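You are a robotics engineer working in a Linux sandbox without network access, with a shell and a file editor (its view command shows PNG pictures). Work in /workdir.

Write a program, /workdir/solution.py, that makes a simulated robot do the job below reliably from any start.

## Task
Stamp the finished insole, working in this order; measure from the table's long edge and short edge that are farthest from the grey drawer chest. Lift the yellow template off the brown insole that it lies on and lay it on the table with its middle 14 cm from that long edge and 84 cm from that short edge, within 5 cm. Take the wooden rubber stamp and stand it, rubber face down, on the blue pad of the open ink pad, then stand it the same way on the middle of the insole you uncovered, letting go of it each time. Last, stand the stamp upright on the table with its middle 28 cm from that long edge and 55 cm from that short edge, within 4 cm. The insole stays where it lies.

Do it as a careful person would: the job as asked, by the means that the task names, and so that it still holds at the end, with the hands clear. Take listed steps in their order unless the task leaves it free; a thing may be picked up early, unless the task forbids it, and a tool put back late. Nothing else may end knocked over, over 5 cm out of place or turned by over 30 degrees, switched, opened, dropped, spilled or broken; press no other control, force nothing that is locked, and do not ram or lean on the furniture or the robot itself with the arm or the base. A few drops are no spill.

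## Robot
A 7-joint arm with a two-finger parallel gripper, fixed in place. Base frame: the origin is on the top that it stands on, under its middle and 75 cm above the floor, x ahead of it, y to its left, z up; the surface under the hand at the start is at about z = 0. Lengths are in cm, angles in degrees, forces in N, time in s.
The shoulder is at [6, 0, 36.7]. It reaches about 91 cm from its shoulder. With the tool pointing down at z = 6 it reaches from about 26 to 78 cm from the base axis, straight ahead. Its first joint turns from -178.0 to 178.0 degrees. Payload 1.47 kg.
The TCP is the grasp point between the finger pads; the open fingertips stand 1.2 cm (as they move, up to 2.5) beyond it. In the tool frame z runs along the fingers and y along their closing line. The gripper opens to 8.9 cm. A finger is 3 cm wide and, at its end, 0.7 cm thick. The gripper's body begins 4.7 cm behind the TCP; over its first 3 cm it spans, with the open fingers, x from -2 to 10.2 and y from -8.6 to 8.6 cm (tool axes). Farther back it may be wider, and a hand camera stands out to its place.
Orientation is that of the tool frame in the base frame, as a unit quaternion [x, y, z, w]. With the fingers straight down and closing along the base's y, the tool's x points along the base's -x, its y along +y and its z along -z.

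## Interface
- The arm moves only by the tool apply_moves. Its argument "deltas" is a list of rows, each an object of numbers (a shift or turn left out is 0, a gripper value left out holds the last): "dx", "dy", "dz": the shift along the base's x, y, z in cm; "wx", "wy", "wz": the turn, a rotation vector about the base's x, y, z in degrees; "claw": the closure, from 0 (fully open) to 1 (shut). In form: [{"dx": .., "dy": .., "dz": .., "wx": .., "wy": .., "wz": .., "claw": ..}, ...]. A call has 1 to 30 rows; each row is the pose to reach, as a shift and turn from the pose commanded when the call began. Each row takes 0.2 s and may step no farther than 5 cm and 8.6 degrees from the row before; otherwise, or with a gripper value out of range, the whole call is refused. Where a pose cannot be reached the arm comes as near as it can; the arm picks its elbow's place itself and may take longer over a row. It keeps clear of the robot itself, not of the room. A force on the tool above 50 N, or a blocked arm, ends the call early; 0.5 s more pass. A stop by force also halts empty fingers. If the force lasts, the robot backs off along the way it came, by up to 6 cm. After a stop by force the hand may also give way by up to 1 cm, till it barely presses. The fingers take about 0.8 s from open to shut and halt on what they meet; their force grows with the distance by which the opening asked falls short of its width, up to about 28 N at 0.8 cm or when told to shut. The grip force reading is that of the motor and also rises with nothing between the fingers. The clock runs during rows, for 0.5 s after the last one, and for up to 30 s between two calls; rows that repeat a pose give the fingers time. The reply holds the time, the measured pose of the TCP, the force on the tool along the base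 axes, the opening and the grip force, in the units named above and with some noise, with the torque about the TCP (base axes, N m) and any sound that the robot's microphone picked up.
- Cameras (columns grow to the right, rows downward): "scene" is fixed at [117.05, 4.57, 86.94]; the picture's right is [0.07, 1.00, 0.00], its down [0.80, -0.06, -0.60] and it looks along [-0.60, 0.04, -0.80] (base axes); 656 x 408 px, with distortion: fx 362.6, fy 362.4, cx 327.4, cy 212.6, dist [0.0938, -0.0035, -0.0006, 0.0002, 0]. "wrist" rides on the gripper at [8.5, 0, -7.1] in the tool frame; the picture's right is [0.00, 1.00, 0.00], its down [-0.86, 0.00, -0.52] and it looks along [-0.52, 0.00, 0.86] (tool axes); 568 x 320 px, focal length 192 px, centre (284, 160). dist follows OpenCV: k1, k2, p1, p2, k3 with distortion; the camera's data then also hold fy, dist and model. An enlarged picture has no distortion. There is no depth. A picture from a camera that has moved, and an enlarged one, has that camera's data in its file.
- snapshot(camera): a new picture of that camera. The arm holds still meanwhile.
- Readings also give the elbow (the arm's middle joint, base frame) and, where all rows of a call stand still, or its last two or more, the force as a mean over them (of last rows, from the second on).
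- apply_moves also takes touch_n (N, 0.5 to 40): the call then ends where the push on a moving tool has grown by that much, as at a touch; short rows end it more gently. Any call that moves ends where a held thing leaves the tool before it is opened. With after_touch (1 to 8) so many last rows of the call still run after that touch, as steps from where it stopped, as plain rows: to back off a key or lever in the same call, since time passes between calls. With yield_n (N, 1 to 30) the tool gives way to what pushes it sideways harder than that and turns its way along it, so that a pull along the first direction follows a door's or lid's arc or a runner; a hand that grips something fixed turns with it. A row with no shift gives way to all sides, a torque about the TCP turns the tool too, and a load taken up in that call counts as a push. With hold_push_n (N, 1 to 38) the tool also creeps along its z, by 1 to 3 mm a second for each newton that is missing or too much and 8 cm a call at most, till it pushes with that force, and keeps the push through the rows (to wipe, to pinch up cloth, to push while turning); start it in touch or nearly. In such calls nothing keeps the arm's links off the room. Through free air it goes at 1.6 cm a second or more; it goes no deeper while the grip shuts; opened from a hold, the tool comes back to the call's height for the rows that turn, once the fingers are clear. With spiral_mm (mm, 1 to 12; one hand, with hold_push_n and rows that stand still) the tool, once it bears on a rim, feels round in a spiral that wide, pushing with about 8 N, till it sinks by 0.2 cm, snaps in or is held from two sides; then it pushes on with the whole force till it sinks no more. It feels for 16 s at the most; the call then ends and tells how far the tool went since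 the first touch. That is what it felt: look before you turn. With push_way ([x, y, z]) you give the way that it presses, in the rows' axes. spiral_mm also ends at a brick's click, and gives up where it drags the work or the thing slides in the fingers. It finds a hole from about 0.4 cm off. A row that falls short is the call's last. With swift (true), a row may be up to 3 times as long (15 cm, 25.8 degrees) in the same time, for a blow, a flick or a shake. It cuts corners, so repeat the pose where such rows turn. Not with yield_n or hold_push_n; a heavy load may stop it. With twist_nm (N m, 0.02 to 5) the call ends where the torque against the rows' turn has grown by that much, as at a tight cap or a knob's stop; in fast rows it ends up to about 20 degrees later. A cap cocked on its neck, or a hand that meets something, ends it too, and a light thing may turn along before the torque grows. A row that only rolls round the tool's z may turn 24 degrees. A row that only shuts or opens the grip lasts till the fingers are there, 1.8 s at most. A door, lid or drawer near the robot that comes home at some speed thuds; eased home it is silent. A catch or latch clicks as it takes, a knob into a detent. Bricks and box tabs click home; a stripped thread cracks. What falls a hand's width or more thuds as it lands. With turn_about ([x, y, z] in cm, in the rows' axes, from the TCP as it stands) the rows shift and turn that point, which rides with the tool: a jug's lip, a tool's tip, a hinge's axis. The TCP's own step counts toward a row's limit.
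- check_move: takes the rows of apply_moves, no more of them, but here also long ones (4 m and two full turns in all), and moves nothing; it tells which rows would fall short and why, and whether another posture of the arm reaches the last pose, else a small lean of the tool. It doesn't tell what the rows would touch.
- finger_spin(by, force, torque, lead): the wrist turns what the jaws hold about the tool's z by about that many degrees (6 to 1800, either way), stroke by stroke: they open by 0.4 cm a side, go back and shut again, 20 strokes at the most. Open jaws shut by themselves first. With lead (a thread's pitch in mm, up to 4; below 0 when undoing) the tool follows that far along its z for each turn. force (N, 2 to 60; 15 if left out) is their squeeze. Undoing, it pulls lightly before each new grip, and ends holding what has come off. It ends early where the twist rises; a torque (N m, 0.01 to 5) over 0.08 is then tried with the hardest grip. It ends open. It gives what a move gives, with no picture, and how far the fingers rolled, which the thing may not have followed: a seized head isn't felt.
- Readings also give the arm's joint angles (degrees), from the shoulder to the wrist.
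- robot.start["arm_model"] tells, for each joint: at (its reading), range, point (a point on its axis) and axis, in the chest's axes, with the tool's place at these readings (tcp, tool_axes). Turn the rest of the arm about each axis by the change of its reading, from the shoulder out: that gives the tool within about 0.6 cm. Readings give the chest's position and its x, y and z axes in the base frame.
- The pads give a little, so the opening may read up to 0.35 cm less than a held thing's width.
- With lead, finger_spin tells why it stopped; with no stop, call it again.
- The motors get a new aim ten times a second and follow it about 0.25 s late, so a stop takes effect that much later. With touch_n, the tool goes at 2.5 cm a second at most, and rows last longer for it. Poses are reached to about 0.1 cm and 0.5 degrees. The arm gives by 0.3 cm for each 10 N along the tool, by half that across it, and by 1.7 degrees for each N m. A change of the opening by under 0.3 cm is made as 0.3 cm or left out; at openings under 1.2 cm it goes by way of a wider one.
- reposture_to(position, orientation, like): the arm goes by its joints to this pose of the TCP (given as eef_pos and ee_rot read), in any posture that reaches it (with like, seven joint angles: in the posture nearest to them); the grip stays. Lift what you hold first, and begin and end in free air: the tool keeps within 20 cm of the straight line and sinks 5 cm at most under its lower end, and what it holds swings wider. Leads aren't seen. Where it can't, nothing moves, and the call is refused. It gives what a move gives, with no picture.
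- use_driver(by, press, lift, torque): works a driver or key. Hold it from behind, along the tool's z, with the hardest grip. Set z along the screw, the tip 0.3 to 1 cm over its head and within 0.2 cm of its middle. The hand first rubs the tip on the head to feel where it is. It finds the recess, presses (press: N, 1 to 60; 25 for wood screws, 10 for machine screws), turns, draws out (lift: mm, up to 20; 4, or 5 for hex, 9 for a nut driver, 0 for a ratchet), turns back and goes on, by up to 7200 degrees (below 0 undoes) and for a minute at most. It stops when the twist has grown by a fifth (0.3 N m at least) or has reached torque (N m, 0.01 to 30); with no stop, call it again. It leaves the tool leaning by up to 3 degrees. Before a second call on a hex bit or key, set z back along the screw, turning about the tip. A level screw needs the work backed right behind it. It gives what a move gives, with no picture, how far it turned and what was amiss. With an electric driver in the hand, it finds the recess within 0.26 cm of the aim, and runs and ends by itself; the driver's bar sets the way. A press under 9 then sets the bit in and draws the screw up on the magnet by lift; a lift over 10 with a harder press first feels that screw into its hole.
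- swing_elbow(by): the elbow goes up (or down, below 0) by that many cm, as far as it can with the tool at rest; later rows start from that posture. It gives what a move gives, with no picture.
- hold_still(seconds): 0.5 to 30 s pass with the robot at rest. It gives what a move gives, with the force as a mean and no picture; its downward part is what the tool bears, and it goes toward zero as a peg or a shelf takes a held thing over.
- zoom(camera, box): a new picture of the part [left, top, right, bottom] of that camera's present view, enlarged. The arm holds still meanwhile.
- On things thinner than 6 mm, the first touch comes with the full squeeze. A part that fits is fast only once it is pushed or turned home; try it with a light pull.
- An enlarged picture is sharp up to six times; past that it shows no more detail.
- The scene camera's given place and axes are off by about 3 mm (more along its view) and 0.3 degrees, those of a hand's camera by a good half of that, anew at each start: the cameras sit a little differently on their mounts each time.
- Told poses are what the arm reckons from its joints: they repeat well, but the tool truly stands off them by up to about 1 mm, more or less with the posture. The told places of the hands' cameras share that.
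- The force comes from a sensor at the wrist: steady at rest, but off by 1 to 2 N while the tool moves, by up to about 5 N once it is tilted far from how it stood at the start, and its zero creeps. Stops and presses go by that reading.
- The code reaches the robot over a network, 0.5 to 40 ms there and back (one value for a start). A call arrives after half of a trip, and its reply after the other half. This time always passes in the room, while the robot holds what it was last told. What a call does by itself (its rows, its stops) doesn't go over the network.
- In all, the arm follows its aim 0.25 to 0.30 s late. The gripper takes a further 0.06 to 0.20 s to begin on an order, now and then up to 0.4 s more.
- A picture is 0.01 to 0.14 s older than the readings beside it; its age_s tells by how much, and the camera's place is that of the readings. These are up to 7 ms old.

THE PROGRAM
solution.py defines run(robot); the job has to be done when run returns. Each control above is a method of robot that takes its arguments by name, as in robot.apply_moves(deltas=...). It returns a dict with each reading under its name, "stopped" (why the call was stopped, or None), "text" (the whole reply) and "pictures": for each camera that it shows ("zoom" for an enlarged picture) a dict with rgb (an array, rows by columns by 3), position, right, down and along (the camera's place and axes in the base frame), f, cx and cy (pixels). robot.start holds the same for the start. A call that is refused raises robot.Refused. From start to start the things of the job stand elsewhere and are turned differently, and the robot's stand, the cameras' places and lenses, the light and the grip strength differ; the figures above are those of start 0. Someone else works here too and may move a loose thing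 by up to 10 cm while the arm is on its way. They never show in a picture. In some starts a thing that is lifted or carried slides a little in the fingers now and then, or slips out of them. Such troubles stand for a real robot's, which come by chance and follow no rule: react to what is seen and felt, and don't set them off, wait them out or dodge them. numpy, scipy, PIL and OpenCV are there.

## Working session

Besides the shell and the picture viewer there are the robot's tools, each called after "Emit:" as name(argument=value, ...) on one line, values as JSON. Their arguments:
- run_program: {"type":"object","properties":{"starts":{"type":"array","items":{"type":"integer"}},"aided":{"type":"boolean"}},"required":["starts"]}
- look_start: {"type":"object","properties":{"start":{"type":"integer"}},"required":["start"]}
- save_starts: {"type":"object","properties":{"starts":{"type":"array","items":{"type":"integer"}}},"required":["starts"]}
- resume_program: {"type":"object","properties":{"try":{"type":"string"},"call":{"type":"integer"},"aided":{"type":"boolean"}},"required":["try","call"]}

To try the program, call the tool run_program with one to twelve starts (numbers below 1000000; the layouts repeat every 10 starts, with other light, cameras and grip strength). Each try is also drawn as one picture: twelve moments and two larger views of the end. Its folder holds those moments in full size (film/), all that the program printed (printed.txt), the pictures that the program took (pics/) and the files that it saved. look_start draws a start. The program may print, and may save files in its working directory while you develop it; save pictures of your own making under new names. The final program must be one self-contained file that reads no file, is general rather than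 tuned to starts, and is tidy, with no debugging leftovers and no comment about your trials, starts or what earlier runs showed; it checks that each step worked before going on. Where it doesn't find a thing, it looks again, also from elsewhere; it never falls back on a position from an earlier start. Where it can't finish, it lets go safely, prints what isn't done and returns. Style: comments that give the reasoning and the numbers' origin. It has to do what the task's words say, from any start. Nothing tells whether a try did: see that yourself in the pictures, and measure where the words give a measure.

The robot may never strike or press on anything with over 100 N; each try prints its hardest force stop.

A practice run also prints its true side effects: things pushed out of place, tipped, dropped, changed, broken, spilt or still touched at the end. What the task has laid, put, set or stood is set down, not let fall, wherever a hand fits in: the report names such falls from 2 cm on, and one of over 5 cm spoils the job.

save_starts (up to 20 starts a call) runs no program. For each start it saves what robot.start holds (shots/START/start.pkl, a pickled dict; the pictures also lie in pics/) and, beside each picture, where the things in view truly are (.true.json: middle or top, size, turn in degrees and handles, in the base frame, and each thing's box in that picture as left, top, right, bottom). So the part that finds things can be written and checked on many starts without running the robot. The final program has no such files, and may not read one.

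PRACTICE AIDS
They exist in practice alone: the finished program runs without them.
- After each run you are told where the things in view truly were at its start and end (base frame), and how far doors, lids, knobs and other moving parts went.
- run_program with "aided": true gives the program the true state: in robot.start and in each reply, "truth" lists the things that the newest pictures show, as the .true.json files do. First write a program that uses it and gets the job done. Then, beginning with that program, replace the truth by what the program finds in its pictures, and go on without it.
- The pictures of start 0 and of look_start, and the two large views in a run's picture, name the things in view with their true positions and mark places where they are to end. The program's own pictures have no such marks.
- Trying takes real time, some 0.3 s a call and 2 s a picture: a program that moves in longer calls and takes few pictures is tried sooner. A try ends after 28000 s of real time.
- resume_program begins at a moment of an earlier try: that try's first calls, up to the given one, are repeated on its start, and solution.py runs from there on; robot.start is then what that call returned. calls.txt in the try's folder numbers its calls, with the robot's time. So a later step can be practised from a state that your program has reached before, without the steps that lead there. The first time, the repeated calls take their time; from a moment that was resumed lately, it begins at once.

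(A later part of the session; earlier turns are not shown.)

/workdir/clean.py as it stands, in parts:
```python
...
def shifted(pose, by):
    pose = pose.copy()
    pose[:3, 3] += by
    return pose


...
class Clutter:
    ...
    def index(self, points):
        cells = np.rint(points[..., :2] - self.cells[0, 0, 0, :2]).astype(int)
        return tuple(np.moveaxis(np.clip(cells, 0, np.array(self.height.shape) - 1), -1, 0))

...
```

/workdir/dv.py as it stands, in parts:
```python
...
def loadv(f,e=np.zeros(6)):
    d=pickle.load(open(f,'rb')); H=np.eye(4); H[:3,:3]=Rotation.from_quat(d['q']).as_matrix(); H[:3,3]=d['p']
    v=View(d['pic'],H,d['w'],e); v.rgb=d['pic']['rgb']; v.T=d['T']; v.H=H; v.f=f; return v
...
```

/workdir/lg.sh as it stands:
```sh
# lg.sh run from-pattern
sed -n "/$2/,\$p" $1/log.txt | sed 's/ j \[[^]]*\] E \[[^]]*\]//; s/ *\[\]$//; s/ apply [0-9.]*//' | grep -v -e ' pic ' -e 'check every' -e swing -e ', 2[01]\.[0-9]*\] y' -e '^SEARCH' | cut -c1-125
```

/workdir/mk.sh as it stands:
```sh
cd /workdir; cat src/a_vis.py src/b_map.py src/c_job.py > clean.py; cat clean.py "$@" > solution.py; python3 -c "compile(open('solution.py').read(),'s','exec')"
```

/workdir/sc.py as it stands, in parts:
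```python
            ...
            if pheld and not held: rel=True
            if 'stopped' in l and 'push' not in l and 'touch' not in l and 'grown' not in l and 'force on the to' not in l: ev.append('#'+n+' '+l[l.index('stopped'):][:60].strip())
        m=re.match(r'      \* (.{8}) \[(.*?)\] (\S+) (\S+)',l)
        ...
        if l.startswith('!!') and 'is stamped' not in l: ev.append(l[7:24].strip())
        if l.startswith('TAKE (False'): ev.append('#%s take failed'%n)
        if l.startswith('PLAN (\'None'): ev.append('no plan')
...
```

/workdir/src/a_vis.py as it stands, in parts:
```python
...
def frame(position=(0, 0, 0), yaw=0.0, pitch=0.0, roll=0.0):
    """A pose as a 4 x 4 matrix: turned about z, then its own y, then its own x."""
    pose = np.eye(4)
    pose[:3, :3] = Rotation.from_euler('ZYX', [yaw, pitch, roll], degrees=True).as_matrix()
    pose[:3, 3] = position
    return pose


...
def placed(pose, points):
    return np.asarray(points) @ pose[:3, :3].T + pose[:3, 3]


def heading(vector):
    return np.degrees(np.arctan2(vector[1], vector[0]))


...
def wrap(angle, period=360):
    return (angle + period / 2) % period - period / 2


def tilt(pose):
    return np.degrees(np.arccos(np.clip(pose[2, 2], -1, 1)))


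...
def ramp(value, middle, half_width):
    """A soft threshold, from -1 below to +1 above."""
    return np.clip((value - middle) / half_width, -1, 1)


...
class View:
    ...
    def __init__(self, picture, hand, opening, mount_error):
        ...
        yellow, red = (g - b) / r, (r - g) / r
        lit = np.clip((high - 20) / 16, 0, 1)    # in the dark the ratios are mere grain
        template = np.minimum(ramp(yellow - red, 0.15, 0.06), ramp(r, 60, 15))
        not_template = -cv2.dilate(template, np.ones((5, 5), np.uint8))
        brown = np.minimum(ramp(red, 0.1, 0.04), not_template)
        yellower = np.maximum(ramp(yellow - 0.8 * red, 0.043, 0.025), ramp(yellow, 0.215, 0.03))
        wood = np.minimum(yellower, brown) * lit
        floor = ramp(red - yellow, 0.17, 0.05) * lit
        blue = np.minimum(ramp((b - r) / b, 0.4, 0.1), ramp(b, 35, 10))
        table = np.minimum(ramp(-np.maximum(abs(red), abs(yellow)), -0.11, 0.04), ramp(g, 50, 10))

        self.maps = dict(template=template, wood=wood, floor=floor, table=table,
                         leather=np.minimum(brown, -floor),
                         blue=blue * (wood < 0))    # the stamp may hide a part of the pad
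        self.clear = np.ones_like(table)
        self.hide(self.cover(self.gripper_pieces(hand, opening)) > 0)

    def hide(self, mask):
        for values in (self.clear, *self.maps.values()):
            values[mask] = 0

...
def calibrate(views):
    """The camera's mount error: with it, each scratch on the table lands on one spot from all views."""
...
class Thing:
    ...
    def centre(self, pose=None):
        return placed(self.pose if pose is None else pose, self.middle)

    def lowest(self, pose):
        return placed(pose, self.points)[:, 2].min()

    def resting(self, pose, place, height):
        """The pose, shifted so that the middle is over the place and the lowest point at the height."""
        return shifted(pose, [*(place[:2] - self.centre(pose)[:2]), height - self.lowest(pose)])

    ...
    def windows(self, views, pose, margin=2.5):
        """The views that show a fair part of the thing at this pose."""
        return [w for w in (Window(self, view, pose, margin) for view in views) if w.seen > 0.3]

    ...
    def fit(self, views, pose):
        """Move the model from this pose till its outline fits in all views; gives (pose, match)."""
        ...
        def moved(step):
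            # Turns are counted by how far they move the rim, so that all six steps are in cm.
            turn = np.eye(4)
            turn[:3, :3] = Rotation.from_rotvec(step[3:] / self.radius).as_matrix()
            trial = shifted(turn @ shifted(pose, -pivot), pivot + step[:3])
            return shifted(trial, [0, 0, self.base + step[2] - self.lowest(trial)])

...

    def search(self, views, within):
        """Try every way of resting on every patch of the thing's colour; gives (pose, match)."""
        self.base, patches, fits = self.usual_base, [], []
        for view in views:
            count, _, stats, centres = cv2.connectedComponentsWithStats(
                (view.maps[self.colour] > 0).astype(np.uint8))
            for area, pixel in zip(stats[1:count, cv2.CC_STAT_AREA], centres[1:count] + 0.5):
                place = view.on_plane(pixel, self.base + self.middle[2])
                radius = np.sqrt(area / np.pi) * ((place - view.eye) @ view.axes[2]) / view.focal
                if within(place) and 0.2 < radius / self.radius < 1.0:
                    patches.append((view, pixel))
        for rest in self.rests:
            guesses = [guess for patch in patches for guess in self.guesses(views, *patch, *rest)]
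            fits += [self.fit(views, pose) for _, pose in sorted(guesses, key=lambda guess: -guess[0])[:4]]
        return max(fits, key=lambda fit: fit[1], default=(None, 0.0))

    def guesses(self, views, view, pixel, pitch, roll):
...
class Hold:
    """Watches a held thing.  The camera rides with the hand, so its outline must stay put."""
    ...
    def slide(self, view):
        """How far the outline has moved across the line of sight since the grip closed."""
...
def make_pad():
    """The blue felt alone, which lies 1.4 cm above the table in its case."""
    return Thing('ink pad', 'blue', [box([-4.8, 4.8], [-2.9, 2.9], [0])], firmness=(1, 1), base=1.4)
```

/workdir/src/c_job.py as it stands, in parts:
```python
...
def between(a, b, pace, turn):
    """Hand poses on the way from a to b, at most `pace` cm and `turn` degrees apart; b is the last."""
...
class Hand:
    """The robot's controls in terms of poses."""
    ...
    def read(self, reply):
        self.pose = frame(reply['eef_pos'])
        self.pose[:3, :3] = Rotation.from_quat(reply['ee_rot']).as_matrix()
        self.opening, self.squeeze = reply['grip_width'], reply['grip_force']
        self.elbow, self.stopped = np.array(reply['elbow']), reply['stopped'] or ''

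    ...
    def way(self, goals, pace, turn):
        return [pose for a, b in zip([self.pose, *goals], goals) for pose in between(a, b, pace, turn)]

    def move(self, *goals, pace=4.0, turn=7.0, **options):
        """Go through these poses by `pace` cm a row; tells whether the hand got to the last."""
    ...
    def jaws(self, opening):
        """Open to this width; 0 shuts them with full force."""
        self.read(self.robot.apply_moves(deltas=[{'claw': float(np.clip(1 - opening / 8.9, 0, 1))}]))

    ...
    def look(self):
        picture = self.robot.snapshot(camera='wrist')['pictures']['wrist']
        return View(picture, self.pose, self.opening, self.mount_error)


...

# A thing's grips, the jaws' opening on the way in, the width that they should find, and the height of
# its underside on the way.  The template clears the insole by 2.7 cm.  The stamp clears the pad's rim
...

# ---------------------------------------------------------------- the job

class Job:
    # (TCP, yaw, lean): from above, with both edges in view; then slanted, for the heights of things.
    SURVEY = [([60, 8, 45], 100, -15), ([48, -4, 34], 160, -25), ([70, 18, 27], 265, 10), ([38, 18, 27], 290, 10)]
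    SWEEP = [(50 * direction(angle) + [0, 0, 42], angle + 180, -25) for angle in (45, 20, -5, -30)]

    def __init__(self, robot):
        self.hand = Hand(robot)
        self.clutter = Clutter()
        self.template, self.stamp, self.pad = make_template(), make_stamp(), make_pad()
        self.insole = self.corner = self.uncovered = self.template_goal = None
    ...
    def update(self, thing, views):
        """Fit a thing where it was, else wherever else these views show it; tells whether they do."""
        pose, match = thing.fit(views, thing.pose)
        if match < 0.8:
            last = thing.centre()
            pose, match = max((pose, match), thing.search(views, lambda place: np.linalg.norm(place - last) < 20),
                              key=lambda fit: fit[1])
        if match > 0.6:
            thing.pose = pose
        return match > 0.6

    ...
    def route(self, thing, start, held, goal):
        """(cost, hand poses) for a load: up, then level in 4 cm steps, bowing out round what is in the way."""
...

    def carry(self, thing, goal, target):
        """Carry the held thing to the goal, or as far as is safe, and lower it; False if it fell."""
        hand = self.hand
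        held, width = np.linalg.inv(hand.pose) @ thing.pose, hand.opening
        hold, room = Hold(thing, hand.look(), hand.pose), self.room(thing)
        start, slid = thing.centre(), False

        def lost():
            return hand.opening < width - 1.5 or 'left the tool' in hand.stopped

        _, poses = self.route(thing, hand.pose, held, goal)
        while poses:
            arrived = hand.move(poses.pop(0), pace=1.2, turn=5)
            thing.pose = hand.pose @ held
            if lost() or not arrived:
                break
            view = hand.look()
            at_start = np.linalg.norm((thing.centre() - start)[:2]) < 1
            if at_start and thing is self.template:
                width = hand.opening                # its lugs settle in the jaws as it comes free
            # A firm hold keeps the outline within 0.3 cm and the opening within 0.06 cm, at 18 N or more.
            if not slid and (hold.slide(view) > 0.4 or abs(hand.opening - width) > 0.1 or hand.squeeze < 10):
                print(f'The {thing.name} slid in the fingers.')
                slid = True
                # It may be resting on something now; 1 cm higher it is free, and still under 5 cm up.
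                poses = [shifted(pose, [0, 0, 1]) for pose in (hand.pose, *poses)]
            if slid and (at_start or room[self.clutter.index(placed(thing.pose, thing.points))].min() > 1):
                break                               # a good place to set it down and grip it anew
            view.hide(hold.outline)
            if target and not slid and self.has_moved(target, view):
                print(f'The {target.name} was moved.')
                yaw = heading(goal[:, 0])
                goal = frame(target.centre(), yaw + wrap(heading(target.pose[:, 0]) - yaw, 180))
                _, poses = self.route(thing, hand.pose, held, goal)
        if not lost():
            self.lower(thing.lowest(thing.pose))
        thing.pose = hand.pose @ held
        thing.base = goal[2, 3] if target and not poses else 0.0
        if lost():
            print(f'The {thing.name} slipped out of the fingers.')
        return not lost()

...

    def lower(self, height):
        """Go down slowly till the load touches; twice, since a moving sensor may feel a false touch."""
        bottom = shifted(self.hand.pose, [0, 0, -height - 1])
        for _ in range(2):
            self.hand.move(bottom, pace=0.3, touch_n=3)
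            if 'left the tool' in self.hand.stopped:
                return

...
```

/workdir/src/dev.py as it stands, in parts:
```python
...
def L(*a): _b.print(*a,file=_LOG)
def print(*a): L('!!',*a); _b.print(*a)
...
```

```bash
cd /workdir && python3 - <<'EOF'
def sub(f,a,b):
    s=open(f).read(); assert s.count(a)==1,(f,a,s.count(a)); open(f,'w').write(s.replace(a,b))
A='src/a_vis.py'; C='src/c_job.py'
sub(A,"ramp((b - r) / b, 0.4, 0.1)","ramp((b - r) / b, 0.27, 0.08)")
sub(A,'''    def search(self, views, within):
        """Try every way of resting on every patch of the thing's colour; gives (pose, match)."""
        self.base, patches, fits = self.usual_base, [], []
''','''    def search(self, views, within, rivals=()):
        """Try every way of resting on every patch of the thing's colour; gives the best (pose, match)."""
        self.base, patches, fits = self.usual_base, [], list(rivals)
''')
sub(A,'''        return max(fits, key=lambda fit: fit[1], default=(None, 0.0))
''','''        # A label asks for no colour, so a lying stamp can fit an upright one's outline as well as
        # the right model does.  One that does lie fits better by about 0.3; half of that decides.
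        return max(fits, key=lambda fit: fit[1] - 0.15 * (tilt(fit[0]) > 30), default=(None, 0.0))
''')
sub(C,'''            pose, match = max((pose, match), thing.search(views, lambda place: np.linalg.norm(place - last) < 20),
                              key=lambda fit: fit[1])
''','''            pose, match = thing.search(views, lambda place: np.linalg.norm(place - last) < 20, [(pose, match)])
''')
s=open(C).read()
i=s.index("# A thing's grips, the jaws'"); j=s.index('# ---------------------------------------------------------------- the job')
s=s[:i]+'''# grips:   how a thing can be gripped
# opening: of the jaws on the way in
# width:   what the shut jaws should find
# height:  of its underside on the way.  The template clears the insole by 2.7 cm.  The stamp clears the
#          pad's rim by 2.3 cm, as far as its knob can slide unnoticed.  A slip is a fall of under 5 cm.
# play:    how far its outline may seem to move in a firm hold, as the light on it changes
Handling = namedtuple('Handling', 'grips opening width height play')
HANDLING = {'template': Handling(template_grips, 8.9, 6.9, 3.5, 0.4),
            'stamp': Handling(stamp_grips, 6.2, 2.55, 3.9, 0.6)}


'''+s[j:]
i=s.index('    def carry(self'); j=s.index('    def lower(')
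s=s[:i]+'''    def carry(self, thing, goal, target):
        """Carry the held thing to the goal and lower it there; False if it fell.

        Once it has slid, it only goes on to the first bare place on its way, to be gripped anew.
        """
        room, start = self.room(thing), thing.centre()

        def may_rest(pose):
            return (np.linalg.norm((thing.centre(pose) - start)[:2]) < 1
                    or room[self.clutter.index(placed(pose, thing.points))].min() > 1)

        mishap = self.convey(thing, goal, target)
        for _ in range(2):
            if mishap != SLID or may_rest(thing.pose):
                break
            # However low it hangs by now, it touches something no higher than the pad's rim (1.6 cm).
            thing.pose = thing.resting(thing.pose, thing.centre(), 1.2)
            mishap = self.convey(thing, goal, until=may_rest)
        return mishap != FELL

    def convey(self, thing, goal, target=None, until=None):
        """Lift the held thing, move it toward the goal while all is well, and lower it; gives the mishap."""
        hand, handling = self.hand, HANDLING[thing.name]
        held, width = np.linalg.inv(hand.pose) @ thing.pose, hand.opening
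        hold, mishap = Hold(thing, hand.look(), hand.pose), None

        def lost():
            return hand.opening < width - 1.5 or 'left the tool' in hand.stopped

        _, poses = self.route(thing, hand.pose, held, goal)
        for step in range(40):                      # 4 cm each: more than there is table in reach
            if not hand.move(poses.pop(0), pace=1.2, turn=5) or lost():
                break
            view = hand.look()
            if step == 0 and thing is self.template:
                width = hand.opening                # its lugs settle in the jaws as it comes free
            # A firm hold keeps the opening within 0.06 cm, and squeezes with 18 N or more.
            if hold.slide(view) > handling.play or abs(hand.opening - width) > 0.1 or hand.squeeze < 10:
                mishap = SLID
                break
            view.hide(hold.outline)
            if target and self.has_moved(target, view):
                print(f'The {target.name} was moved.')
                yaw = heading(goal[:, 0])
                goal = frame(target.centre(), yaw + wrap(heading(target.pose[:, 0]) - yaw, 180))
                _, poses = self.route(thing, hand.pose, held, goal)
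            if not poses or (until and until(hand.pose @ held)):
                break
        if not lost():
            self.lower(thing.lowest(hand.pose @ held))
        thing.pose = hand.pose @ held
        thing.base = 0.0 if poses else goal[2, 3]
        if lost():
            mishap = FELL
        if mishap:
            print(f'The {thing.name} {mishap}.')
        return mishap

    def has_moved(self, target, view):
        """Whether this view clearly shows the target somewhere else; if so, its pose is renewed."""
        last, stayed = target.centre(), target.match([view], target.pose)
        if stayed > 0.7 or not target.windows([view], target.pose):
            return False
        pose, match = target.search([view], lambda place: np.linalg.norm(place - last) < 15)
        if match > max(0.7, stayed + 0.2):
            target.pose = pose
        return target.pose is pose

'''+s[j:]
s=s.replace('''class Job:
''','''SLID, FELL = 'slid in the fingers', 'slipped out of the fingers'


class Job:
''')
open(C,'w').write(s)
EOF
sh mk.sh src/dev.py; grep -n "thing.base\|\.base" src/c_job.py; cat > t_blue.py <<'EOF'
import sys,re; sys.path.insert(0,'/workdir')
from dv import *
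for run in sorted(glob.glob('runs/016_*')):
    vs=[loadv(f'{run}/d{k:03d}_pic.pkl') for k in range(4)]; e=calibrate(vs)
    pad=make_pad(); c,yaw,_=vs[0].T['ink pad_top']
    p,m=pad.search(vs,lambda pl:20<np.linalg.norm(pl[:2])<97)
    print(run,(pad.centre(p)-c).round(2),round(wrap(heading(p[:,0])-yaw,180)),round(m,2),[round(float(w.match(p)),2) for w in pad.windows(vs,p)])
for k in range(20,23):
    v=loadv(f'runs/016_start20/d{k:03d}_pic.pkl'); c,yaw,_=v.T['ink pad_top']; print(pad.match([v],frame(c,yaw)))
EOF
python3 t_blue.py
```

```text
438:        thing.base = 0.0 if poses else goal[2, 3]
runs/016_start20 [-0.1   0.32  0.02] -2 0.86 [0.84, 0.84, 0.87, 0.85]
runs/016_start22 [0.17 0.22 0.02] 0 0.86 [0.85, 0.85, 0.86, 0.86]
runs/016_start24 [0.07 0.13 0.02] 1 0.87 [0.85, 0.85, 0.89, 0.86]
runs/016_start25 [0.04 0.27 0.01] 1 0.85 [0.84, 0.85, 0.85, 0.86]
runs/016_start26 [0.2  0.03 0.02] 0 0.86 [0.85, 0.86, 0.86, 0.85]
runs/016_start27 [-0.31  0.22  0.02] 1 0.86 [0.85, 0.85, 0.86, 0.86]
runs/016_start28 [0.31 0.36 0.01] 0 0.86 [0.82, 0.84, 0.87, 0.85]
runs/016_start30 [-0.09 -0.01  0.03] 0 0.86 [0.85, 0.85, 0.86, 0.84]
0.8971004262032088
0.8853379520825838
0.8814535412363603
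```

```bash
cd /workdir && python3 - <<'EOF'
def sub(f,a,b):
    s=open(f).read(); assert s.count(a)==1,(f,a,s.count(a)); open(f,'w').write(s.replace(a,b))
C='src/c_job.py'
sub(C,"0.0 if poses else goal[2, 3]","0.0 if poses else thing.lowest(goal)")
sub(C,'''        room, start = self.room(thing), thing.centre()

        def may_rest(pose):
            return (np.linalg.norm((thing.centre(pose) - start)[:2]) < 1
''','''        room, ends = self.room(thing), np.array([thing.centre(), thing.centre(goal)])

        def may_rest(pose):
            return (np.linalg.norm((ends - thing.centre(pose))[:, :2], axis=1).min() < 1
''')
EOF
sh mk.sh src/dev.py
```

```text
(no output)
```

Emit:
run_program(starts=[20,30,25,26,28,22], aided=true)

```text
start 20: the program ran to its end; ended at 315 s after 242 calls; force stops 0; side effects: none; picture: runs/017_start20/film.png
truly, at the start (base frame, cm): right marking template middle [42.5, 23.8, 1.0], turned -72.0 degrees; table front strip top [20.0, 21.5, 0.0], turned -180.0 degrees; rubber stamp middle [70.4, 17.8, 3.9], turned -56.0 degrees; ink pad top [56.6, -5.4, 1.4], turned 82.0 degrees; right insole middle [48.1, 19.0, 0.6], turned -90.0 degrees; table marking spot top [73.0, 10.0, 0.0], turned -180.0 degrees; ink pad middle [53.0, -4.9, 0.8], turned 82.0 degrees; paper slip middle [64.0, -7.5, 0.1], its own corners [[66.5, -3.8, 0.0], [61.5, -3.8, 0.0], [61.5, -11.2, 0.0], [66.5, -11.2, 0.0]], 100% lying open; marked left insole middle [29.7, -3.9, 6.8], turned 87.0 degrees; marked left insole middle [29.4, -4.5, 7.4], turned 86.0 degrees; marked left insole middle [30.4, -3.2, 5.5], turned 91.0 degrees; wedge insole middle [75.3, -10.9, 9.2], turned 167.0 degrees; wedge insole middle [72.8, -16.6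, 13.6], turned 157.0 degrees; marked left insole middle [29.9, -4.5, 6.2], turned 87.0 degrees; wedge insole middle [73.4, -15.8, 12.9], turned 158.0 degrees; wedge insole middle [75.0, -12.4, 9.9], turned 165.0 degrees
truly, at the end (base frame, cm): right marking template middle [30.6, 21.7, 0.5], turned -62.0 degrees; table front strip top [20.0, 21.5, 0.0], turned -180.0 degrees; rubber stamp middle [59.6, 6.8, 3.9], turned 102.0 degrees; ink pad top [56.6, -5.3, 1.4], turned 82.0 degrees; right insole middle [48.1, 19.0, 0.6], turned -90.0 degrees; table marking spot top [73.0, 10.0, 0.0], turned -180.0 degrees; wedge insole middle [72.8, -16.6, 13.6], turned 157.0 degrees; wedge insole middle [73.4, -15.8, 12.9], turned 158.0 degrees; wedge insole middle [74.0, -15.3, 12.1], turned 160.0 degrees; wedge insole middle [74.5, -14.3, 11.4], turned 163.0 degrees; wedge insole middle [75.0, -12.4, 9.9], turned 165.0 degrees; wedge insole middle [75.3, -10.9, 9.2], turned 167.0 degrees; wedge insole middle [75.2, -13.6, 10.7], turned 162.0 degrees; wedge insole middle [75.9, -10.0, 8.5], turned 167.0 degrees; wedge insole middle [75.6, -10.2, 7.8], turned 170.0 degrees; wedge insole middle [76.4, -9.4, 7.0], turned 169.0 degrees
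The template slipped out of the fingers.
The stamp slipped out of the fingers.
The stamp slid in the fingers.
The stamp slid in the fingers.
The insole is stamped, and the template and the stamp are in their places.

start 30: the program ran to its end; ended at 306 s after 230 calls; force stops 0; side effects: none; picture: runs/017_start30/film.png
truly, at the start (base frame, cm): right marking template middle [42.5, 23.8, 1.0], turned -72.0 degrees; table front strip top [20.0, 21.5, 0.0], turned -180.0 degrees; rubber stamp middle [70.4, 17.8, 3.9], turned -56.0 degrees; ink pad top [56.6, -5.4, 1.4], turned 82.0 degrees; right insole middle [48.1, 19.0, 0.6], turned -90.0 degrees; table marking spot top [73.0, 10.0, 0.0], turned -180.0 degrees; marked left insole middle [29.7, -3.9, 6.8], turned 87.0 degrees; marked left insole middle [29.4, -4.5, 7.4], turned 86.0 degrees; marked left insole middle [30.4, -3.2, 5.5], turned 91.0 degrees; marked left insole middle [29.9, -4.5, 6.2], turned 87.0 degrees; marked left insole middle [30.7, -4.6, 4.9], turned 90.0 degrees; marked left insole middle [30.9, -4.1, 4.3], turned 91.0 degrees; marked left insole middle [31.3, -5.0, 3.7], turned 93.0 degrees; marked left insole middle [32.4, -3.4, 1.8], turned 92.0 degrees; marked left insole middle [31.9, -5.5, 3.1], turned 93.0 degrees; marked left insole middle [31.7, -4.9, 2.5], turned 91.0 degrees
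truly, at the end (base frame, cm): right marking template middle [30.5, 20.6, 0.5], turned -52.0 degrees; table front strip top [20.0, 21.5, 0.0], turned -180.0 degrees; rubber stamp middle [59.8, 6.6, 3.9], turned 98.0 degrees; ink pad top [56.6, -5.5, 1.4], turned 82.0 degrees; right insole middle [48.1, 19.0, 0.6], turned -90.0 degrees; table marking spot top [73.0, 10.0, 0.0], turned -180.0 degrees; wedge insole middle [72.8, -16.6, 13.6], turned 157.0 degrees; wedge insole middle [73.4, -15.8, 12.9], turned 158.0 degrees; wedge insole middle [74.0, -15.3, 12.1], turned 160.0 degrees; wedge insole middle [74.5, -14.3, 11.4], turned 163.0 degrees; wedge insole middle [75.0, -12.4, 9.9], turned 165.0 degrees; wedge insole middle [75.3, -10.9, 9.2], turned 167.0 degrees; wedge insole middle [75.2, -13.6, 10.7], turned 162.0 degrees; wedge insole middle [75.9, -10.0, 8.5], turned 167.0 degrees; wedge insole middle [75.6, -10.2, 7.8], turned 170.0 degrees; wedge insole middle [76.4, -9.4, 7.0], turned 169.0 degrees
The template slipped out of the fingers.
The stamp slid in the fingers.
The stamp slid in the fingers.
The insole is stamped, and the template and the stamp are in their places.

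start 25: the program ran to its end; ended at 198 s after 158 calls; force stops 0; side effects: none; picture: runs/017_start25/film.png
truly, at the start (base frame, cm): right marking template middle [42.6, 23.8, 1.0], turned -72.0 degrees; table front strip top [20.0, 21.5, 0.0], turned 180.0 degrees; rubber stamp middle [74.2, 5.3, 3.9], turned -77.0 degrees; ink pad top [47.1, -0.5, 1.4], turned 173.0 degrees; right insole middle [48.1, 19.0, 0.6], turned -90.0 degrees; table marking spot top [73.0, 10.0, 0.0], turned 180.0 degrees; wedge insole middle [72.7, -16.6, 13.6], turned 156.0 degrees; wedge insole middle [73.3, -15.8, 12.9], turned 158.0 degrees; wedge insole middle [73.9, -15.3, 12.1], turned 160.0 degrees; wedge insole middle [74.4, -14.3, 11.4], turned 163.0 degrees; work sheet middle [58.0, -23.3, 0.0], its own corners [[65.6, -13.1, 0.0], [50.8, -12.8, 0.0], [50.4, -33.5, 0.0], [65.2, -33.8, 0.0]], 100% lying open; wedge insole middle [75.1, -13.6, 10.7], turned 162.0 degrees; pen refill middle [42.8, -25.3, 0.3], turned -20.0 degrees; wedge insole middle [75.0, -12.4, 9.9], turned 165.0 degrees; pen refill middle [42.2, -26.7, 0.3], turned -19.0 degrees; wedge insole middle [75.6, -21.2, 9.2], turned 170.0 degrees
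truly, at the end (base frame, cm): right marking template middle [30.6, 21.6, 0.5], turned -57.0 degrees; table front strip top [20.0, 21.5, 0.0], turned 180.0 degrees; rubber stamp middle [59.7, 6.6, 3.9], turned 100.0 degrees; ink pad top [47.2, -0.5, 1.4], turned 173.0 degrees; right insole middle [48.1, 19.0, 0.6], turned -90.0 degrees; table marking spot top [73.0, 10.0, 0.0], turned 180.0 degrees; wedge insole middle [72.7, -16.6, 13.6], turned 156.0 degrees; wedge insole middle [73.3, -15.8, 12.9], turned 158.0 degrees; wedge insole middle [73.9, -15.3, 12.1], turned 160.0 degrees; wedge insole middle [74.4, -14.3, 11.4], turned 163.0 degrees; wedge insole middle [75.0, -12.4, 9.9], turned 165.0 degrees; wedge insole middle [75.3, -10.9, 9.2], turned 167.0 degrees; wedge insole middle [75.1, -13.6, 10.7], turned 162.0 degrees; wedge insole middle [75.9, -10.0, 8.5], turned 167.0 degrees; wedge insole middle [75.6, -10.2, 7.8], turned 170.0 degrees; wedge insole middle [76.4, -9.4, 7.0], turned 169.0 degrees
The insole is stamped, and the template and the stamp are in their places.

start 26: the program ran to its end; ended at 256 s after 203 calls; force stops 0; side effects: none; picture: runs/017_start26/film.png
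truly, at the start (base frame, cm): right marking template middle [42.6, 23.8, 1.0], turned -72.0 degrees; table front strip top [20.0, 21.5, 0.0], turned 180.0 degrees; rubber stamp middle [78.2, 14.1, 3.9], turned 49.0 degrees; ink pad top [49.0, -0.4, 1.4], turned 180.0 degrees; right insole middle [48.1, 19.0, 0.6], turned -90.0 degrees; table marking spot top [73.0, 10.0, 0.0], turned 180.0 degrees; marked left insole middle [29.4, -4.5, 7.4], turned 86.0 degrees; marked left insole middle [29.7, -3.9, 6.8], turned 87.0 degrees; marked left insole middle [30.4, -3.2, 5.5], turned 91.0 degrees; marked left insole middle [29.9, -4.5, 6.2], turned 87.0 degrees; marked left insole middle [30.7, -4.6, 4.9], turned 90.0 degrees; marked left insole middle [30.9, -4.1, 4.3], turned 91.0 degrees; marked left insole middle [31.3, -5.0, 3.7], turned 93.0 degrees; marked left insole middle [31.9, -5.5, 3.1], turned 93.0 degrees; marked left insole middle [32.4, -3.4, 1.8], turned 92.0 degrees; marked left insole middle [31.7, -4.9, 2.5], turned 91.0 degrees
truly, at the end (base frame, cm): right marking template middle [31.1, 20.5, 0.5], turned -51.0 degrees; table front strip top [20.0, 21.5, 0.0], turned 180.0 degrees; rubber stamp middle [60.2, 6.4, 3.9], turned 100.0 degrees; ink pad top [49.1, -0.4, 1.4], turned 180.0 degrees; right insole middle [48.0, 19.0, 0.6], turned -89.0 degrees; table marking spot top [73.0, 10.0, 0.0], turned 180.0 degrees; wedge insole middle [72.7, -16.6, 13.6], turned 156.0 degrees; wedge insole middle [73.3, -15.8, 12.9], turned 158.0 degrees; wedge insole middle [73.9, -15.3, 12.1], turned 160.0 degrees; wedge insole middle [74.4, -14.3, 11.4], turned 163.0 degrees; wedge insole middle [75.0, -12.4, 9.9], turned 165.0 degrees; wedge insole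 middle [75.3, -10.9, 9.2], turned 167.0 degrees; wedge insole middle [75.1, -13.6, 10.7], turned 162.0 degrees; wedge insole middle [75.9, -10.0, 8.5], turned 167.0 degrees; wedge insole middle [75.6, -10.2, 7.8], turned 170.0 degrees; wedge insole middle [76.4, -9.4, 7.0], turned 169.0 degrees
The template slid in the fingers.
The stamp slid in the fingers.
The insole is stamped, and the template and the stamp are in their places.

start 28: the program ran to its end; ended at 275 s after 240 calls; force stops 0; side effects: none; picture: runs/017_start28/film.png
truly, at the start (base frame, cm): right marking template middle [42.5, 23.8, 1.0], turned -72.0 degrees; table front strip top [20.0, 21.5, 0.0], turned -180.0 degrees; rubber stamp middle [77.1, 21.3, 3.9], turned 53.0 degrees; ink pad top [47.8, -7.3, 1.4], turned 9.0 degrees; right insole middle [48.1, 19.0, 0.6], turned -90.0 degrees; table marking spot top [73.0, 10.0, 0.0], turned -180.0 degrees; marked left insole middle [29.7, -3.9, 6.8], turned 87.0 degrees; marked left insole middle [29.4, -4.5, 7.4], turned 86.0 degrees; marked left insole middle [30.4, -3.2, 5.5], turned 91.0 degrees; marked left insole middle [29.9, -4.5, 6.2], turned 87.0 degrees; marked left insole middle [30.7, -4.6, 4.9], turned 90.0 degrees; marked left insole middle [30.9, -4.1, 4.3], turned 91.0 degrees; marked left insole middle [31.3, -5.0, 3.7], turned 93.0 degrees; marked left insole middle [32.4, -3.4, 1.8], turned 92.0 degrees; marked left insole middle [31.9, -5.5, 3.1], turned 93.0 degrees; marked left insole middle [31.7, -4.9, 2.5], turned 91.0 degrees
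truly, at the end (base frame, cm): right marking template middle [30.8, 21.7, 0.5], turned -63.0 degrees; table front strip top [20.0, 21.5, 0.0], turned -180.0 degrees; rubber stamp middle [59.9, 6.7, 3.9], turned 101.0 degrees; ink pad top [47.8, -7.3, 1.4], turned 9.0 degrees; right insole middle [48.1, 19.0, 0.6], turned -90.0 degrees; table marking spot top [73.0, 10.0, 0.0], turned -180.0 degrees; wedge insole middle [72.8, -16.6, 13.6], turned 157.0 degrees; wedge insole middle [73.4, -15.8, 12.9], turned 158.0 degrees; wedge insole middle [74.0, -15.3, 12.1], turned 160.0 degrees; wedge insole middle [74.5, -14.3, 11.4], turned 163.0 degrees; wedge insole middle [75.0, -12.4, 9.9], turned 165.0 degrees; wedge insole middle [75.2, -13.6, 10.7], turned 162.0 degrees; wedge insole middle [75.3, -10.9, 9.2], turned 167.0 degrees; wedge insole middle [75.9, -10.0, 8.5], turned 167.0 degrees; wedge insole middle [75.6, -10.2, 7.8], turned 170.0 degrees; wedge insole middle [76.4, -9.4, 7.0], turned 169.0 degrees
The stamp slipped out of the fingers.
The stamp slid in the fingers.
The insole is stamped, and the template and the stamp are in their places.

start 22: the program ran to its end; ended at 207 s after 164 calls; force stops 0; side effects: none; picture: runs/017_start22/film.png
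truly, at the start (base frame, cm): right marking template middle [42.6, 23.8, 1.0], turned -72.0 degrees; table front strip top [20.0, 21.5, 0.0], turned 180.0 degrees; rubber stamp middle [73.6, 8.9, 3.9], turned 12.0 degrees; ink pad top [49.0, -0.4, 1.4], turned 180.0 degrees; right insole middle [48.1, 19.0, 0.6], turned -90.0 degrees; table marking spot top [73.0, 10.0, 0.0], turned 180.0 degrees; marked left insole middle [29.7, -3.9, 6.8], turned 87.0 degrees; marked left insole middle [30.4, -3.2, 5.5], turned 91.0 degrees; marked left insole middle [29.4, -4.5, 7.4], turned 86.0 degrees; marked left insole middle [29.9, -4.5, 6.2], turned 87.0 degrees; marked left insole middle [30.9, -4.1, 4.3], turned 91.0 degrees; marked left insole middle [30.7, -4.6, 4.9], turned 90.0 degrees; marked left insole middle [32.4, -3.4, 1.8], turned 92.0 degrees; marked left insole middle [31.3, -5.0, 3.7], turned 93.0 degrees; marked left insole middle [31.7, -4.9, 2.5], turned 91.0 degrees; marked left insole middle [31.9, -5.5, 3.1], turned 93.0 degrees
truly, at the end (base frame, cm): right marking template middle [30.7, 20.2, 0.5], turned -43.0 degrees; table front strip top [20.0, 21.5, 0.0], turned 180.0 degrees; rubber stamp middle [59.7, 6.4, 3.9], turned -81.0 degrees; ink pad top [49.1, -0.3, 1.4], turned 180.0 degrees; right insole middle [48.1, 19.0, 0.6], turned -90.0 degrees; table marking spot top [73.0, 10.0, 0.0], turned 180.0 degrees; wedge insole middle [72.7, -16.6, 13.6], turned 156.0 degrees; wedge insole middle [73.3, -15.8, 12.9], turned 158.0 degrees; wedge insole middle [73.9, -15.3, 12.1], turned 160.0 degrees; wedge insole middle [74.4, -14.3, 11.4], turned 163.0 degrees; wedge insole middle [75.0, -12.4, 9.9], turned 165.0 degrees; wedge insole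 middle [75.3, -10.9, 9.2], turned 167.0 degrees; wedge insole middle [75.1, -13.6, 10.7], turned 162.0 degrees; wedge insole middle [75.9, -10.0, 8.5], turned 167.0 degrees; wedge insole middle [75.6, -10.2, 7.8], turned 170.0 degrees; wedge insole middle [76.4, -9.4, 7.0], turned 169.0 degrees
The insole is stamped, and the template and the stamp are in their places.
```

```bash
cd /workdir && python3 sc.py runs/017_*; tail -c 300 solution.py; echo; python3 t_rel.py 2>/dev/null | tail -3; sed -i 's/01\[0-5\]/01[7-9]/' t_rel.py; python3 t_rel.py | sed 's/np.float64//g' | head -30
```

```text
017_start20 tpl 0.8 F3 Ey[ -2 -16] #40 stopped in row 6: the held thing left the tool; the commande template slipped #83 stopped in row 4: the held thing left the tool; the commande stamp slipped out stamp slid in the PAD(0.2 z5.3 t0) INS(0.4 z4.6 t4) stamp slid in the END(0.4 z3.9 t0)
017_start22 tpl 0.9 F1 Ey[-2 -4] PAD(0.4 z5.3 t0) INS(0.2 z4.6 t4) END(0.7 z3.9 t0)
017_start25 tpl 0.7 F3 Ey[ -2 -10] PAD(0.4 z5.3 t0) INS(0.4 z4.6 t4) END(0.5 z3.9 t0)
017_start26 tpl 0.5 F5 Ey[ -2 -16] template slid in stamp slid in the PAD(0.1 z5.3 t0) INS(0.7 z4.6 t4) END(0.6 z3.9 t0)
017_start28 tpl 0.7 F5 Ey[ -2 -18] #65 stopped in row 4: the held thing left the tool; the commande stamp slipped out stamp slid in the PAD(0.4 z5.3 t0) INS(0.3 z4.6 t4) no plan END(0.3 z3.9 t0)
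017_start30 tpl 0.6 F3 Ey[ -2 -11] #30 stopped in row 4: the held thing left the tool; the commande template slipped stamp slid in the PAD(0.0 z5.3 t0) INS(0.5 z4.7 t4) stamp slid in the END(0.4 z3.9 t0)
)))
_wrap(Hold,'slide',lambda s,a,r:'%.2f'%r)
_wrap(Thing,'match',lambda s,a,r:(s.name,round(float(r),2)) if len(a[0])==1 and a[1] is s.pose and (s.name in('stamp','template') or r<0.75) else None)
_run=run
def run(robot):
    try: _run(Proxy(robot))
    except Exception: L(_tb.format_exc()); raise

015_start33 plate #27 l6 step 1 [(np.float64(0.4), 0.24, -0.11, 24.9), (np.float64(0.6), 0.31, -0.11, 25.3), (np.float64(0.6), 0.39, -0.11, 25.1)]
template 33 [-0.24 -0.23 -0.22 -0.22 -0.22 -0.22 -0.22 -0.21 -0.21 -0.21 -0.2  -0.2 ] 0.0 [0.24 0.25 0.25 0.28 0.28 0.29 0.3  0.33 0.36 0.39] [18.8 18.8 19.1 19.4 20.  20.9]
er stamp 65 [-0.42 -0.16 -0.06 -0.05 -0.04 -0.04 -0.03  0.    0.    0.    0.    0.  ] 0.0 [0.29 0.29 0.29 0.33 0.33 0.33 0.34 0.35 0.37 0.39] [ 0.1  0.2  0.4 20.4 20.7 20.8]
017_start20 plate #28 l5 step 5 [((0.2), 0.08, 0.0, 27.0), 'OUT']
017_start20 stamp #81 l0 step 0 ['OUT']
017_start20 stamp #97 l0 step 0 [((0.2), 0.13, 0.0, 0.5)]
017_start20 stamp #197 l0 step 0 [((1.2), 0.2, 0.0, 0.1)]
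017_start25 plate #27 l7 step 4 [((0.3), 0.22, 0.0, 24.6), ((0.5), 0.22, 0.0, 24.8)]
017_start26 plate #28 l7 step 0 [((1.3), 0.72, -0.15, 19.2)]
017_start26 stamp #83 l15 step 1 [((0.0), 0.09, 0.0, 23.8), ((1.6), 0.79, 0.05, 23.5)]
017_start28 stamp #61 l30 step 1 [((0.0), 0.0, 0.0, 25.1), 'OUT']
017_start28 stamp #79 l30 step 0 [((2.3), 1.09, 0.05, 13.3)]
017_start30 plate #28 l6 step 0 ['OUT']
017_start30 stamp #85 l0 step 2 [((0.0), 0.18, 0.0, 22.3), ((2.1), 0.63, -0.07, 0.1)]
017_start30 stamp #185 l0 step 0 [((3.0), 1.19, -0.32, 22.0)]
template 6 [-0.12 -0.11  0.    0.    0.    0.  ] 0.0 [0.16 0.16 0.16 0.22 0.23 0.29] [18.8 21.3 24.2 24.5 25.9 26.9]
er stamp 20 [-0.05  0.    0.    0.    0.    0.    0.    0.    0.    0.    0.    0.  ] 0.0 [0.19 0.2  0.2  0.24 0.26 0.27 0.32 0.32 0.35 0.38] [ 0.1  0.5 21.4 21.4 21.5 23.5]
```

```bash
cd /workdir && n=$(grep -n "PLAN ('None" runs/017_start28/log.txt | head -1 | cut -d: -f1); sed -n "$((n-30)),$((n+16))p" runs/017_start28/log.txt | cut -c1-200 | awk 'NR<9 || NR>27'; echo ======; grep -h -A14 "!! The stamp slid" runs/017_start26/log.txt runs/017_start30/log.txt | sed 's/ j \[[^]]*\] E \[[^]]*\]//; s/ *\[\]$//; s/ apply [0-9.]*//' | grep '#' | cut -c1-100 | head -24
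```

```text
  #171 apply 220.0 [46.76, 6.03, 20.97] y204 l15 F [-0.2, 0.2, -0.2] w 6.25 0.0 j [-41, 21, 57, 120, 155, -35, -173] E [19, -5, 63]   []
  #172 pic 57
  #173 apply 222.1 [37.85, 26.08, 21.02] y203 l15 F [0.3, -0.3, -0.3] w 6.25 0.1 j [-6, 23, 62, 123, 136, -41, -119] E [20, 3, 63]   []
  #174 pic 58
UPDATE ('stamp', '[48.17 18.69  4.84] ypr[94. -4.  1.] tilt 4', 0.97)
  #175 check would fall short: row 7, 8, 9, 10, 11 (row 7: joint 7 at its end (1 is at the shoulder); short by 0.3 cm and 1.0 degrees; another posture of the arm r
  #176 check would fall short: row 3, 4, 5, 6, 7, 8, 9, 10, 11, 12 (row 3: joint 6, 7 at its end (1 is at the shoulder); short by 1.2 cm and 5.0 degrees; another p
  #177 check would fall short: row 9, 10, 11 (row 9: joint 7 at its end (1 is at the shoulder); short by 3.2 cm and 6.0 degrees; another posture of the arm reaches
  #197 check would fall short: row 3, 4, 5, 6, 7, 8, 9, 10, 11, 12, 13 (row 3: joint 6, 7 at its end (1 is at the shoulder); short by 1.9 cm and 17.0 degrees; anot
  #198 check would fall short: row 7, 8, 9, 10, 11 (row 7: joint 7 at its end (1 is at the shoulder); short by 1.7 cm and 10.0 degrees; another posture of the arm 
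  #199 check would fall short: row 9, 10, 11 (row 9: joint 7 at its end (1 is at the shoulder); short by 2.7 cm and 15.0 degrees; another posture of the arm reache
PLAN ('None', 'None')
  #200 apply 224.4 [37.87, 26.04, 34.08] y204 l15 F [-0.1, 0.1, -0.2] w 6.25 0.1 j [-24, 16, 79, 109, 154, -57, -139] E [16, 1, 65]   []
  #201 repos 229.7 [44.97, 9.98, 37.96] y100 l0 F [-0.2, -0.1, -0.4] w 6.25 0.0 j [10, -15, 4, 124, 1, 71, 94] E [4, 0, 66]   []
  #202 apply 231.8 [45.76, 8.37, 31.01] y143 l6 F [-0.1, 0.1, 0.0] w 6.25 0.1 j [14, -14, 1, 135, -6, 55, 54] E [4, 0, 66]   []
  #203 apply 234.0 [46.56, 6.45, 23.01] y192 l13 F [-0.3, 0.0, -0.3] w 6.25 0.0 j [19, -10, -10, 150, -2, 27, -1] E [6, -1, 67]   []
  #204 apply 234.9 [46.79, 6.05, 20.99] y204 l15 F [-0.1, 0.2, 0.3] w 6.25 0.1 j [22, -7, -15, 152, 6, 21, -22] E [8, -1, 66]   []
  #205 pic 59
  #206 apply 237.0 [37.85, 26.24, 21.01] y204 l15 F [-0.1, 0.3, 0.0] w 6.25 0.1 j [29, -7, 12, 152, -7, 21, 23] E [7, 2, 66]   []
  #207 pic 60
UPDATE ('stamp', '[48.34 18.7   4.84] ypr[93. -4.  1.] tilt 4', 0.95)
  #208 check every row is in reach
PLAN ('[48.4 18.5  7.1] y240 l0', '[59.88  6.62  3.85] ypr[100.   0.   0.] tilt 0')
  #209 apply 238.6 [37.86, 26.2, 20.99] y204 l15 F [-0.1, 0.1, 0.0] w 6.25 0.1 j [29, -7, 12, 152, -7, 21, 23] E [7, 2, 66]   []
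  #210 apply 240.7 [47.04, 19.48, 21.02] y235 l2 F [-0.1, 0.1, -0.1] w 6.25 0.1 j [24, 6, 1, 131, 1, 41, -31] E [13, 3, 65]   []
  #211 apply 241.4 [48.34, 18.53, 21.03] y240 l0 F [-0.1, 0.0, -0.1] w 6.25 0.0 j [23, 8, 0, 128, 0, 44, -36] E [15, 4, 65]   []
  #212 apply 245.2 [48.37, 18.48, 13.09] y240 l0 F [-0.1, 0.1, -0.6] w 6.25 0.1 j [27, 18, -3, 130, 2, 32, -38] E [19, 6, 63]   []
  #213 pic 61
======
  #91 [75.09, 12.26, 8.06] y174 l15 F [-0.1, 0.2, -0.1] w 6.16 0.1
  #92 [73.54, 12.47, 13.86] y174 l15 F [-0.1, 0.2, 0.1] w 6.16 0.0
  #93 [66.77, 21.95, 20.99] y190 l15 F [0.0, 0.0, 0.1] w 6.16 0.0
  #94 pic 27
  #95 [70.48, 0.39, 20.93] y190 l15 F [0.0, 0.0, 0.0] w 6.16 0.0
  #96 pic 28
  #97 check every row is in reach
  #98 [70.48, 0.38, 20.93] y190 l15 F [-0.1, 0.1, 0.0] w 6.16 0.1
  #99 [73.64, 11.91, 21.04] y200 l15 F [-0.1, 0.0, 0.4] w 6.16 0.0
  #100 [73.65, 11.92, 11.96] y200 l15 F [0.0, 0.2, 0.0] w 6.16 0.1
  #101 pic 29
  #95 [64.36, 12.13, 10.02] y221 l0 F [-0.2, 0.3, -0.1] w 6.16 0.1
  #96 [64.29, 12.11, 16.05] y221 l0 F [-0.1, 0.0, 0.3] w 6.16 0.0
  #97 [60.92, 1.8, 20.98] y196 l13 F [-0.2, -0.8, 0.0] w 6.16 0.0
  #98 [60.32, 0.12, 21.04] y192 l15 F [-0.4, -0.5, 0.0] w 6.16 0.1
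  #99 pic 27
  #100 [55.92, 21.58, 20.93] y192 l15 F [-0.7, -0.8, 0.1] w 6.16 0.0
  #101 pic 28
  #102 check every row is in reach
  #103 [55.9, 21.56, 20.92] y192 l15 F [-0.3, -0.9, -0.3] w 6.16 0.2
  #104 [63.24, 12.08, 21.04] y200 l0 F [-0.3, -0.2, -0.3] w 6.16 0.1
  #105 [63.4, 12.05, 12.21] y200 l0 F [-0.2, 0.2, -0.2] w 6.16 0.1
  #191 [47.82, 18.83, 10.08] y240 l0 F [0.1, 0.2, 0.1] w 6.12 0.1
  #192 [47.72, 18.86, 16.05] y240 l0 F [-0.1, 0.1, 0.1] w 6.12 0.1
```

```bash
cd /workdir && cat src/dev_top.py src/cases.py; grep -n -i "cwd\|start" runs/013_start21/printed.txt | head; ls runs/017_start22 | grep -v pkl
```

```text
def topple(job,P,mode,place,yaw):
    h=job.hand; h.look(); c,y,t=P.T['rubber stamp']
    gy=y+(90 if mode=='side' else 0)
    gy=min((gy+k*180 for k in range(4)),key=lambda a:abs(wrist_turn(tool(c,a))-180))
    g=tool([c[0],c[1],6.3],gy,-10 if mode=='side' else 15); h.jaws(6.2); h.travel(backed(g,6)); h.move(g,pace=1); h.jaws(0)
    h.move(shifted(g,[0,0,6]),tool([*place,12],yaw,-10)); h.move(tool([*place,9.5],yaw,-55)); h.move(tool([*place,5.2 if mode=='side' else 4.4],yaw,-55),pace=0.4,touch_n=3)
    h.jaws(8.9); h.move(backed(h.pose,7)); h.move(shifted(h.pose,[0,0,10])); h.look()
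    job.stamp.pose=frame([*place,0]); job.stamp.base=0
    L('TOPPLED',mode,P.T['rubber stamp'])
def run(robot):
    P=Proxy(robot); job=Job(P)
    try:
        job.survey()
        for mode,place,yaw in CASES:
            topple(job,P,mode,place,yaw); job.stand_stamp_away()
    except Exception: L(_tb.format_exc()); raise
CASES=[('end',(62,14),160),('side',(66,14),290),('end',(60,14),250),('side',(60,7),90)]
calls.txt
film
film.png
log.txt
pics
printed.txt
solution.py
```

```bash
cd /workdir && cat > src/dev_inj.py <<'EOF'

# ======== provoke drops and slides at awkward places
import random as _rnd
_S=dict(job=None,left=4,thing=None)
_oi=Job.__init__
def _ni(s,r): _oi(s,r); _S['job']=s; _rnd.seed(int(r.start['pictures']['wrist']['rgb'].sum()))
Job.__init__=_ni
_oc=Job.convey
def _nc(s,thing,*a,**k):
    _S['thing']=thing if tilt(thing.pose)<15 else None; _S['held']=np.linalg.inv(s.hand.pose)@thing.pose
    try: return _oc(s,thing,*a,**k)
    finally: _S['thing']=None
Job.convey=_nc
_om=Hand.move
def _nm(h,*goals,**k):
    j=_S['job']; th=_S['thing']
    if k.get('pace')==1.2 and th is j.stamp and _S['left']>0:
        f=_rnd.random(); mid=between(h.pose,goals[0],0.3,2); mid=mid[int(f*(len(mid)-1))]
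        c=th.centre(mid@_S['held']); lp=abs(placed(np.linalg.inv(j.pad.pose),c))[:2]; li=abs(placed(np.linalg.inv(j.insole.pose),c))[:2]
        edge=1.5>max(lp[0]-5.3,lp[1]-3.4)>-1.5 or (lp[0]<5.3 and 3.4<lp[1]<11)
        edge2=1.2>max(li[0]-12.5,li[1]-3.8)>-1.2
        if (edge and _rnd.random()<0.8) or (edge2 and _rnd.random()<0.5):
            _S['left']-=1; _om(h,mid,**k); w=h.opening
            if _rnd.random()<0.7:
                L('INJECT drop',c.round(1),'pad' if edge else 'insole'); h.jaws(w+0.7); h.jaws(0); return False
            L('INJECT slide',c.round(1),'pad' if edge else 'insole'); top=h.pose.copy(); j.lower(4); low=h.pose[2,3]
            h.jaws(w+0.5); _om(h,shifted(h.pose,[0,0,min(top[2,3]-low-0.3,2.6)]),pace=1); h.jaws(0); _om(h,top,pace=1)
    return _om(h,*goals,**k)
Hand.move=_nm
EOF
sh mk.sh src/dev.py src/dev_inj.py; sed -i "s/        if l.startswith('TAKE (False')/        if l.startswith('INJECT'): ev.append('<<'+l[7:12]+' '+l.split()[-1]+'>>')\n&/; s/ and 'touch' not in l/ and 'left the' not in l&/" sc.py; python3 sc.py runs/017_start20
```

```text
017_start20 tpl 0.8 F3 Ey[ -2 -16] template slipped stamp slipped out stamp slid in the PAD(0.2 z5.3 t0) INS(0.4 z4.6 t4) stamp slid in the END(0.4 z3.9 t0)
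```

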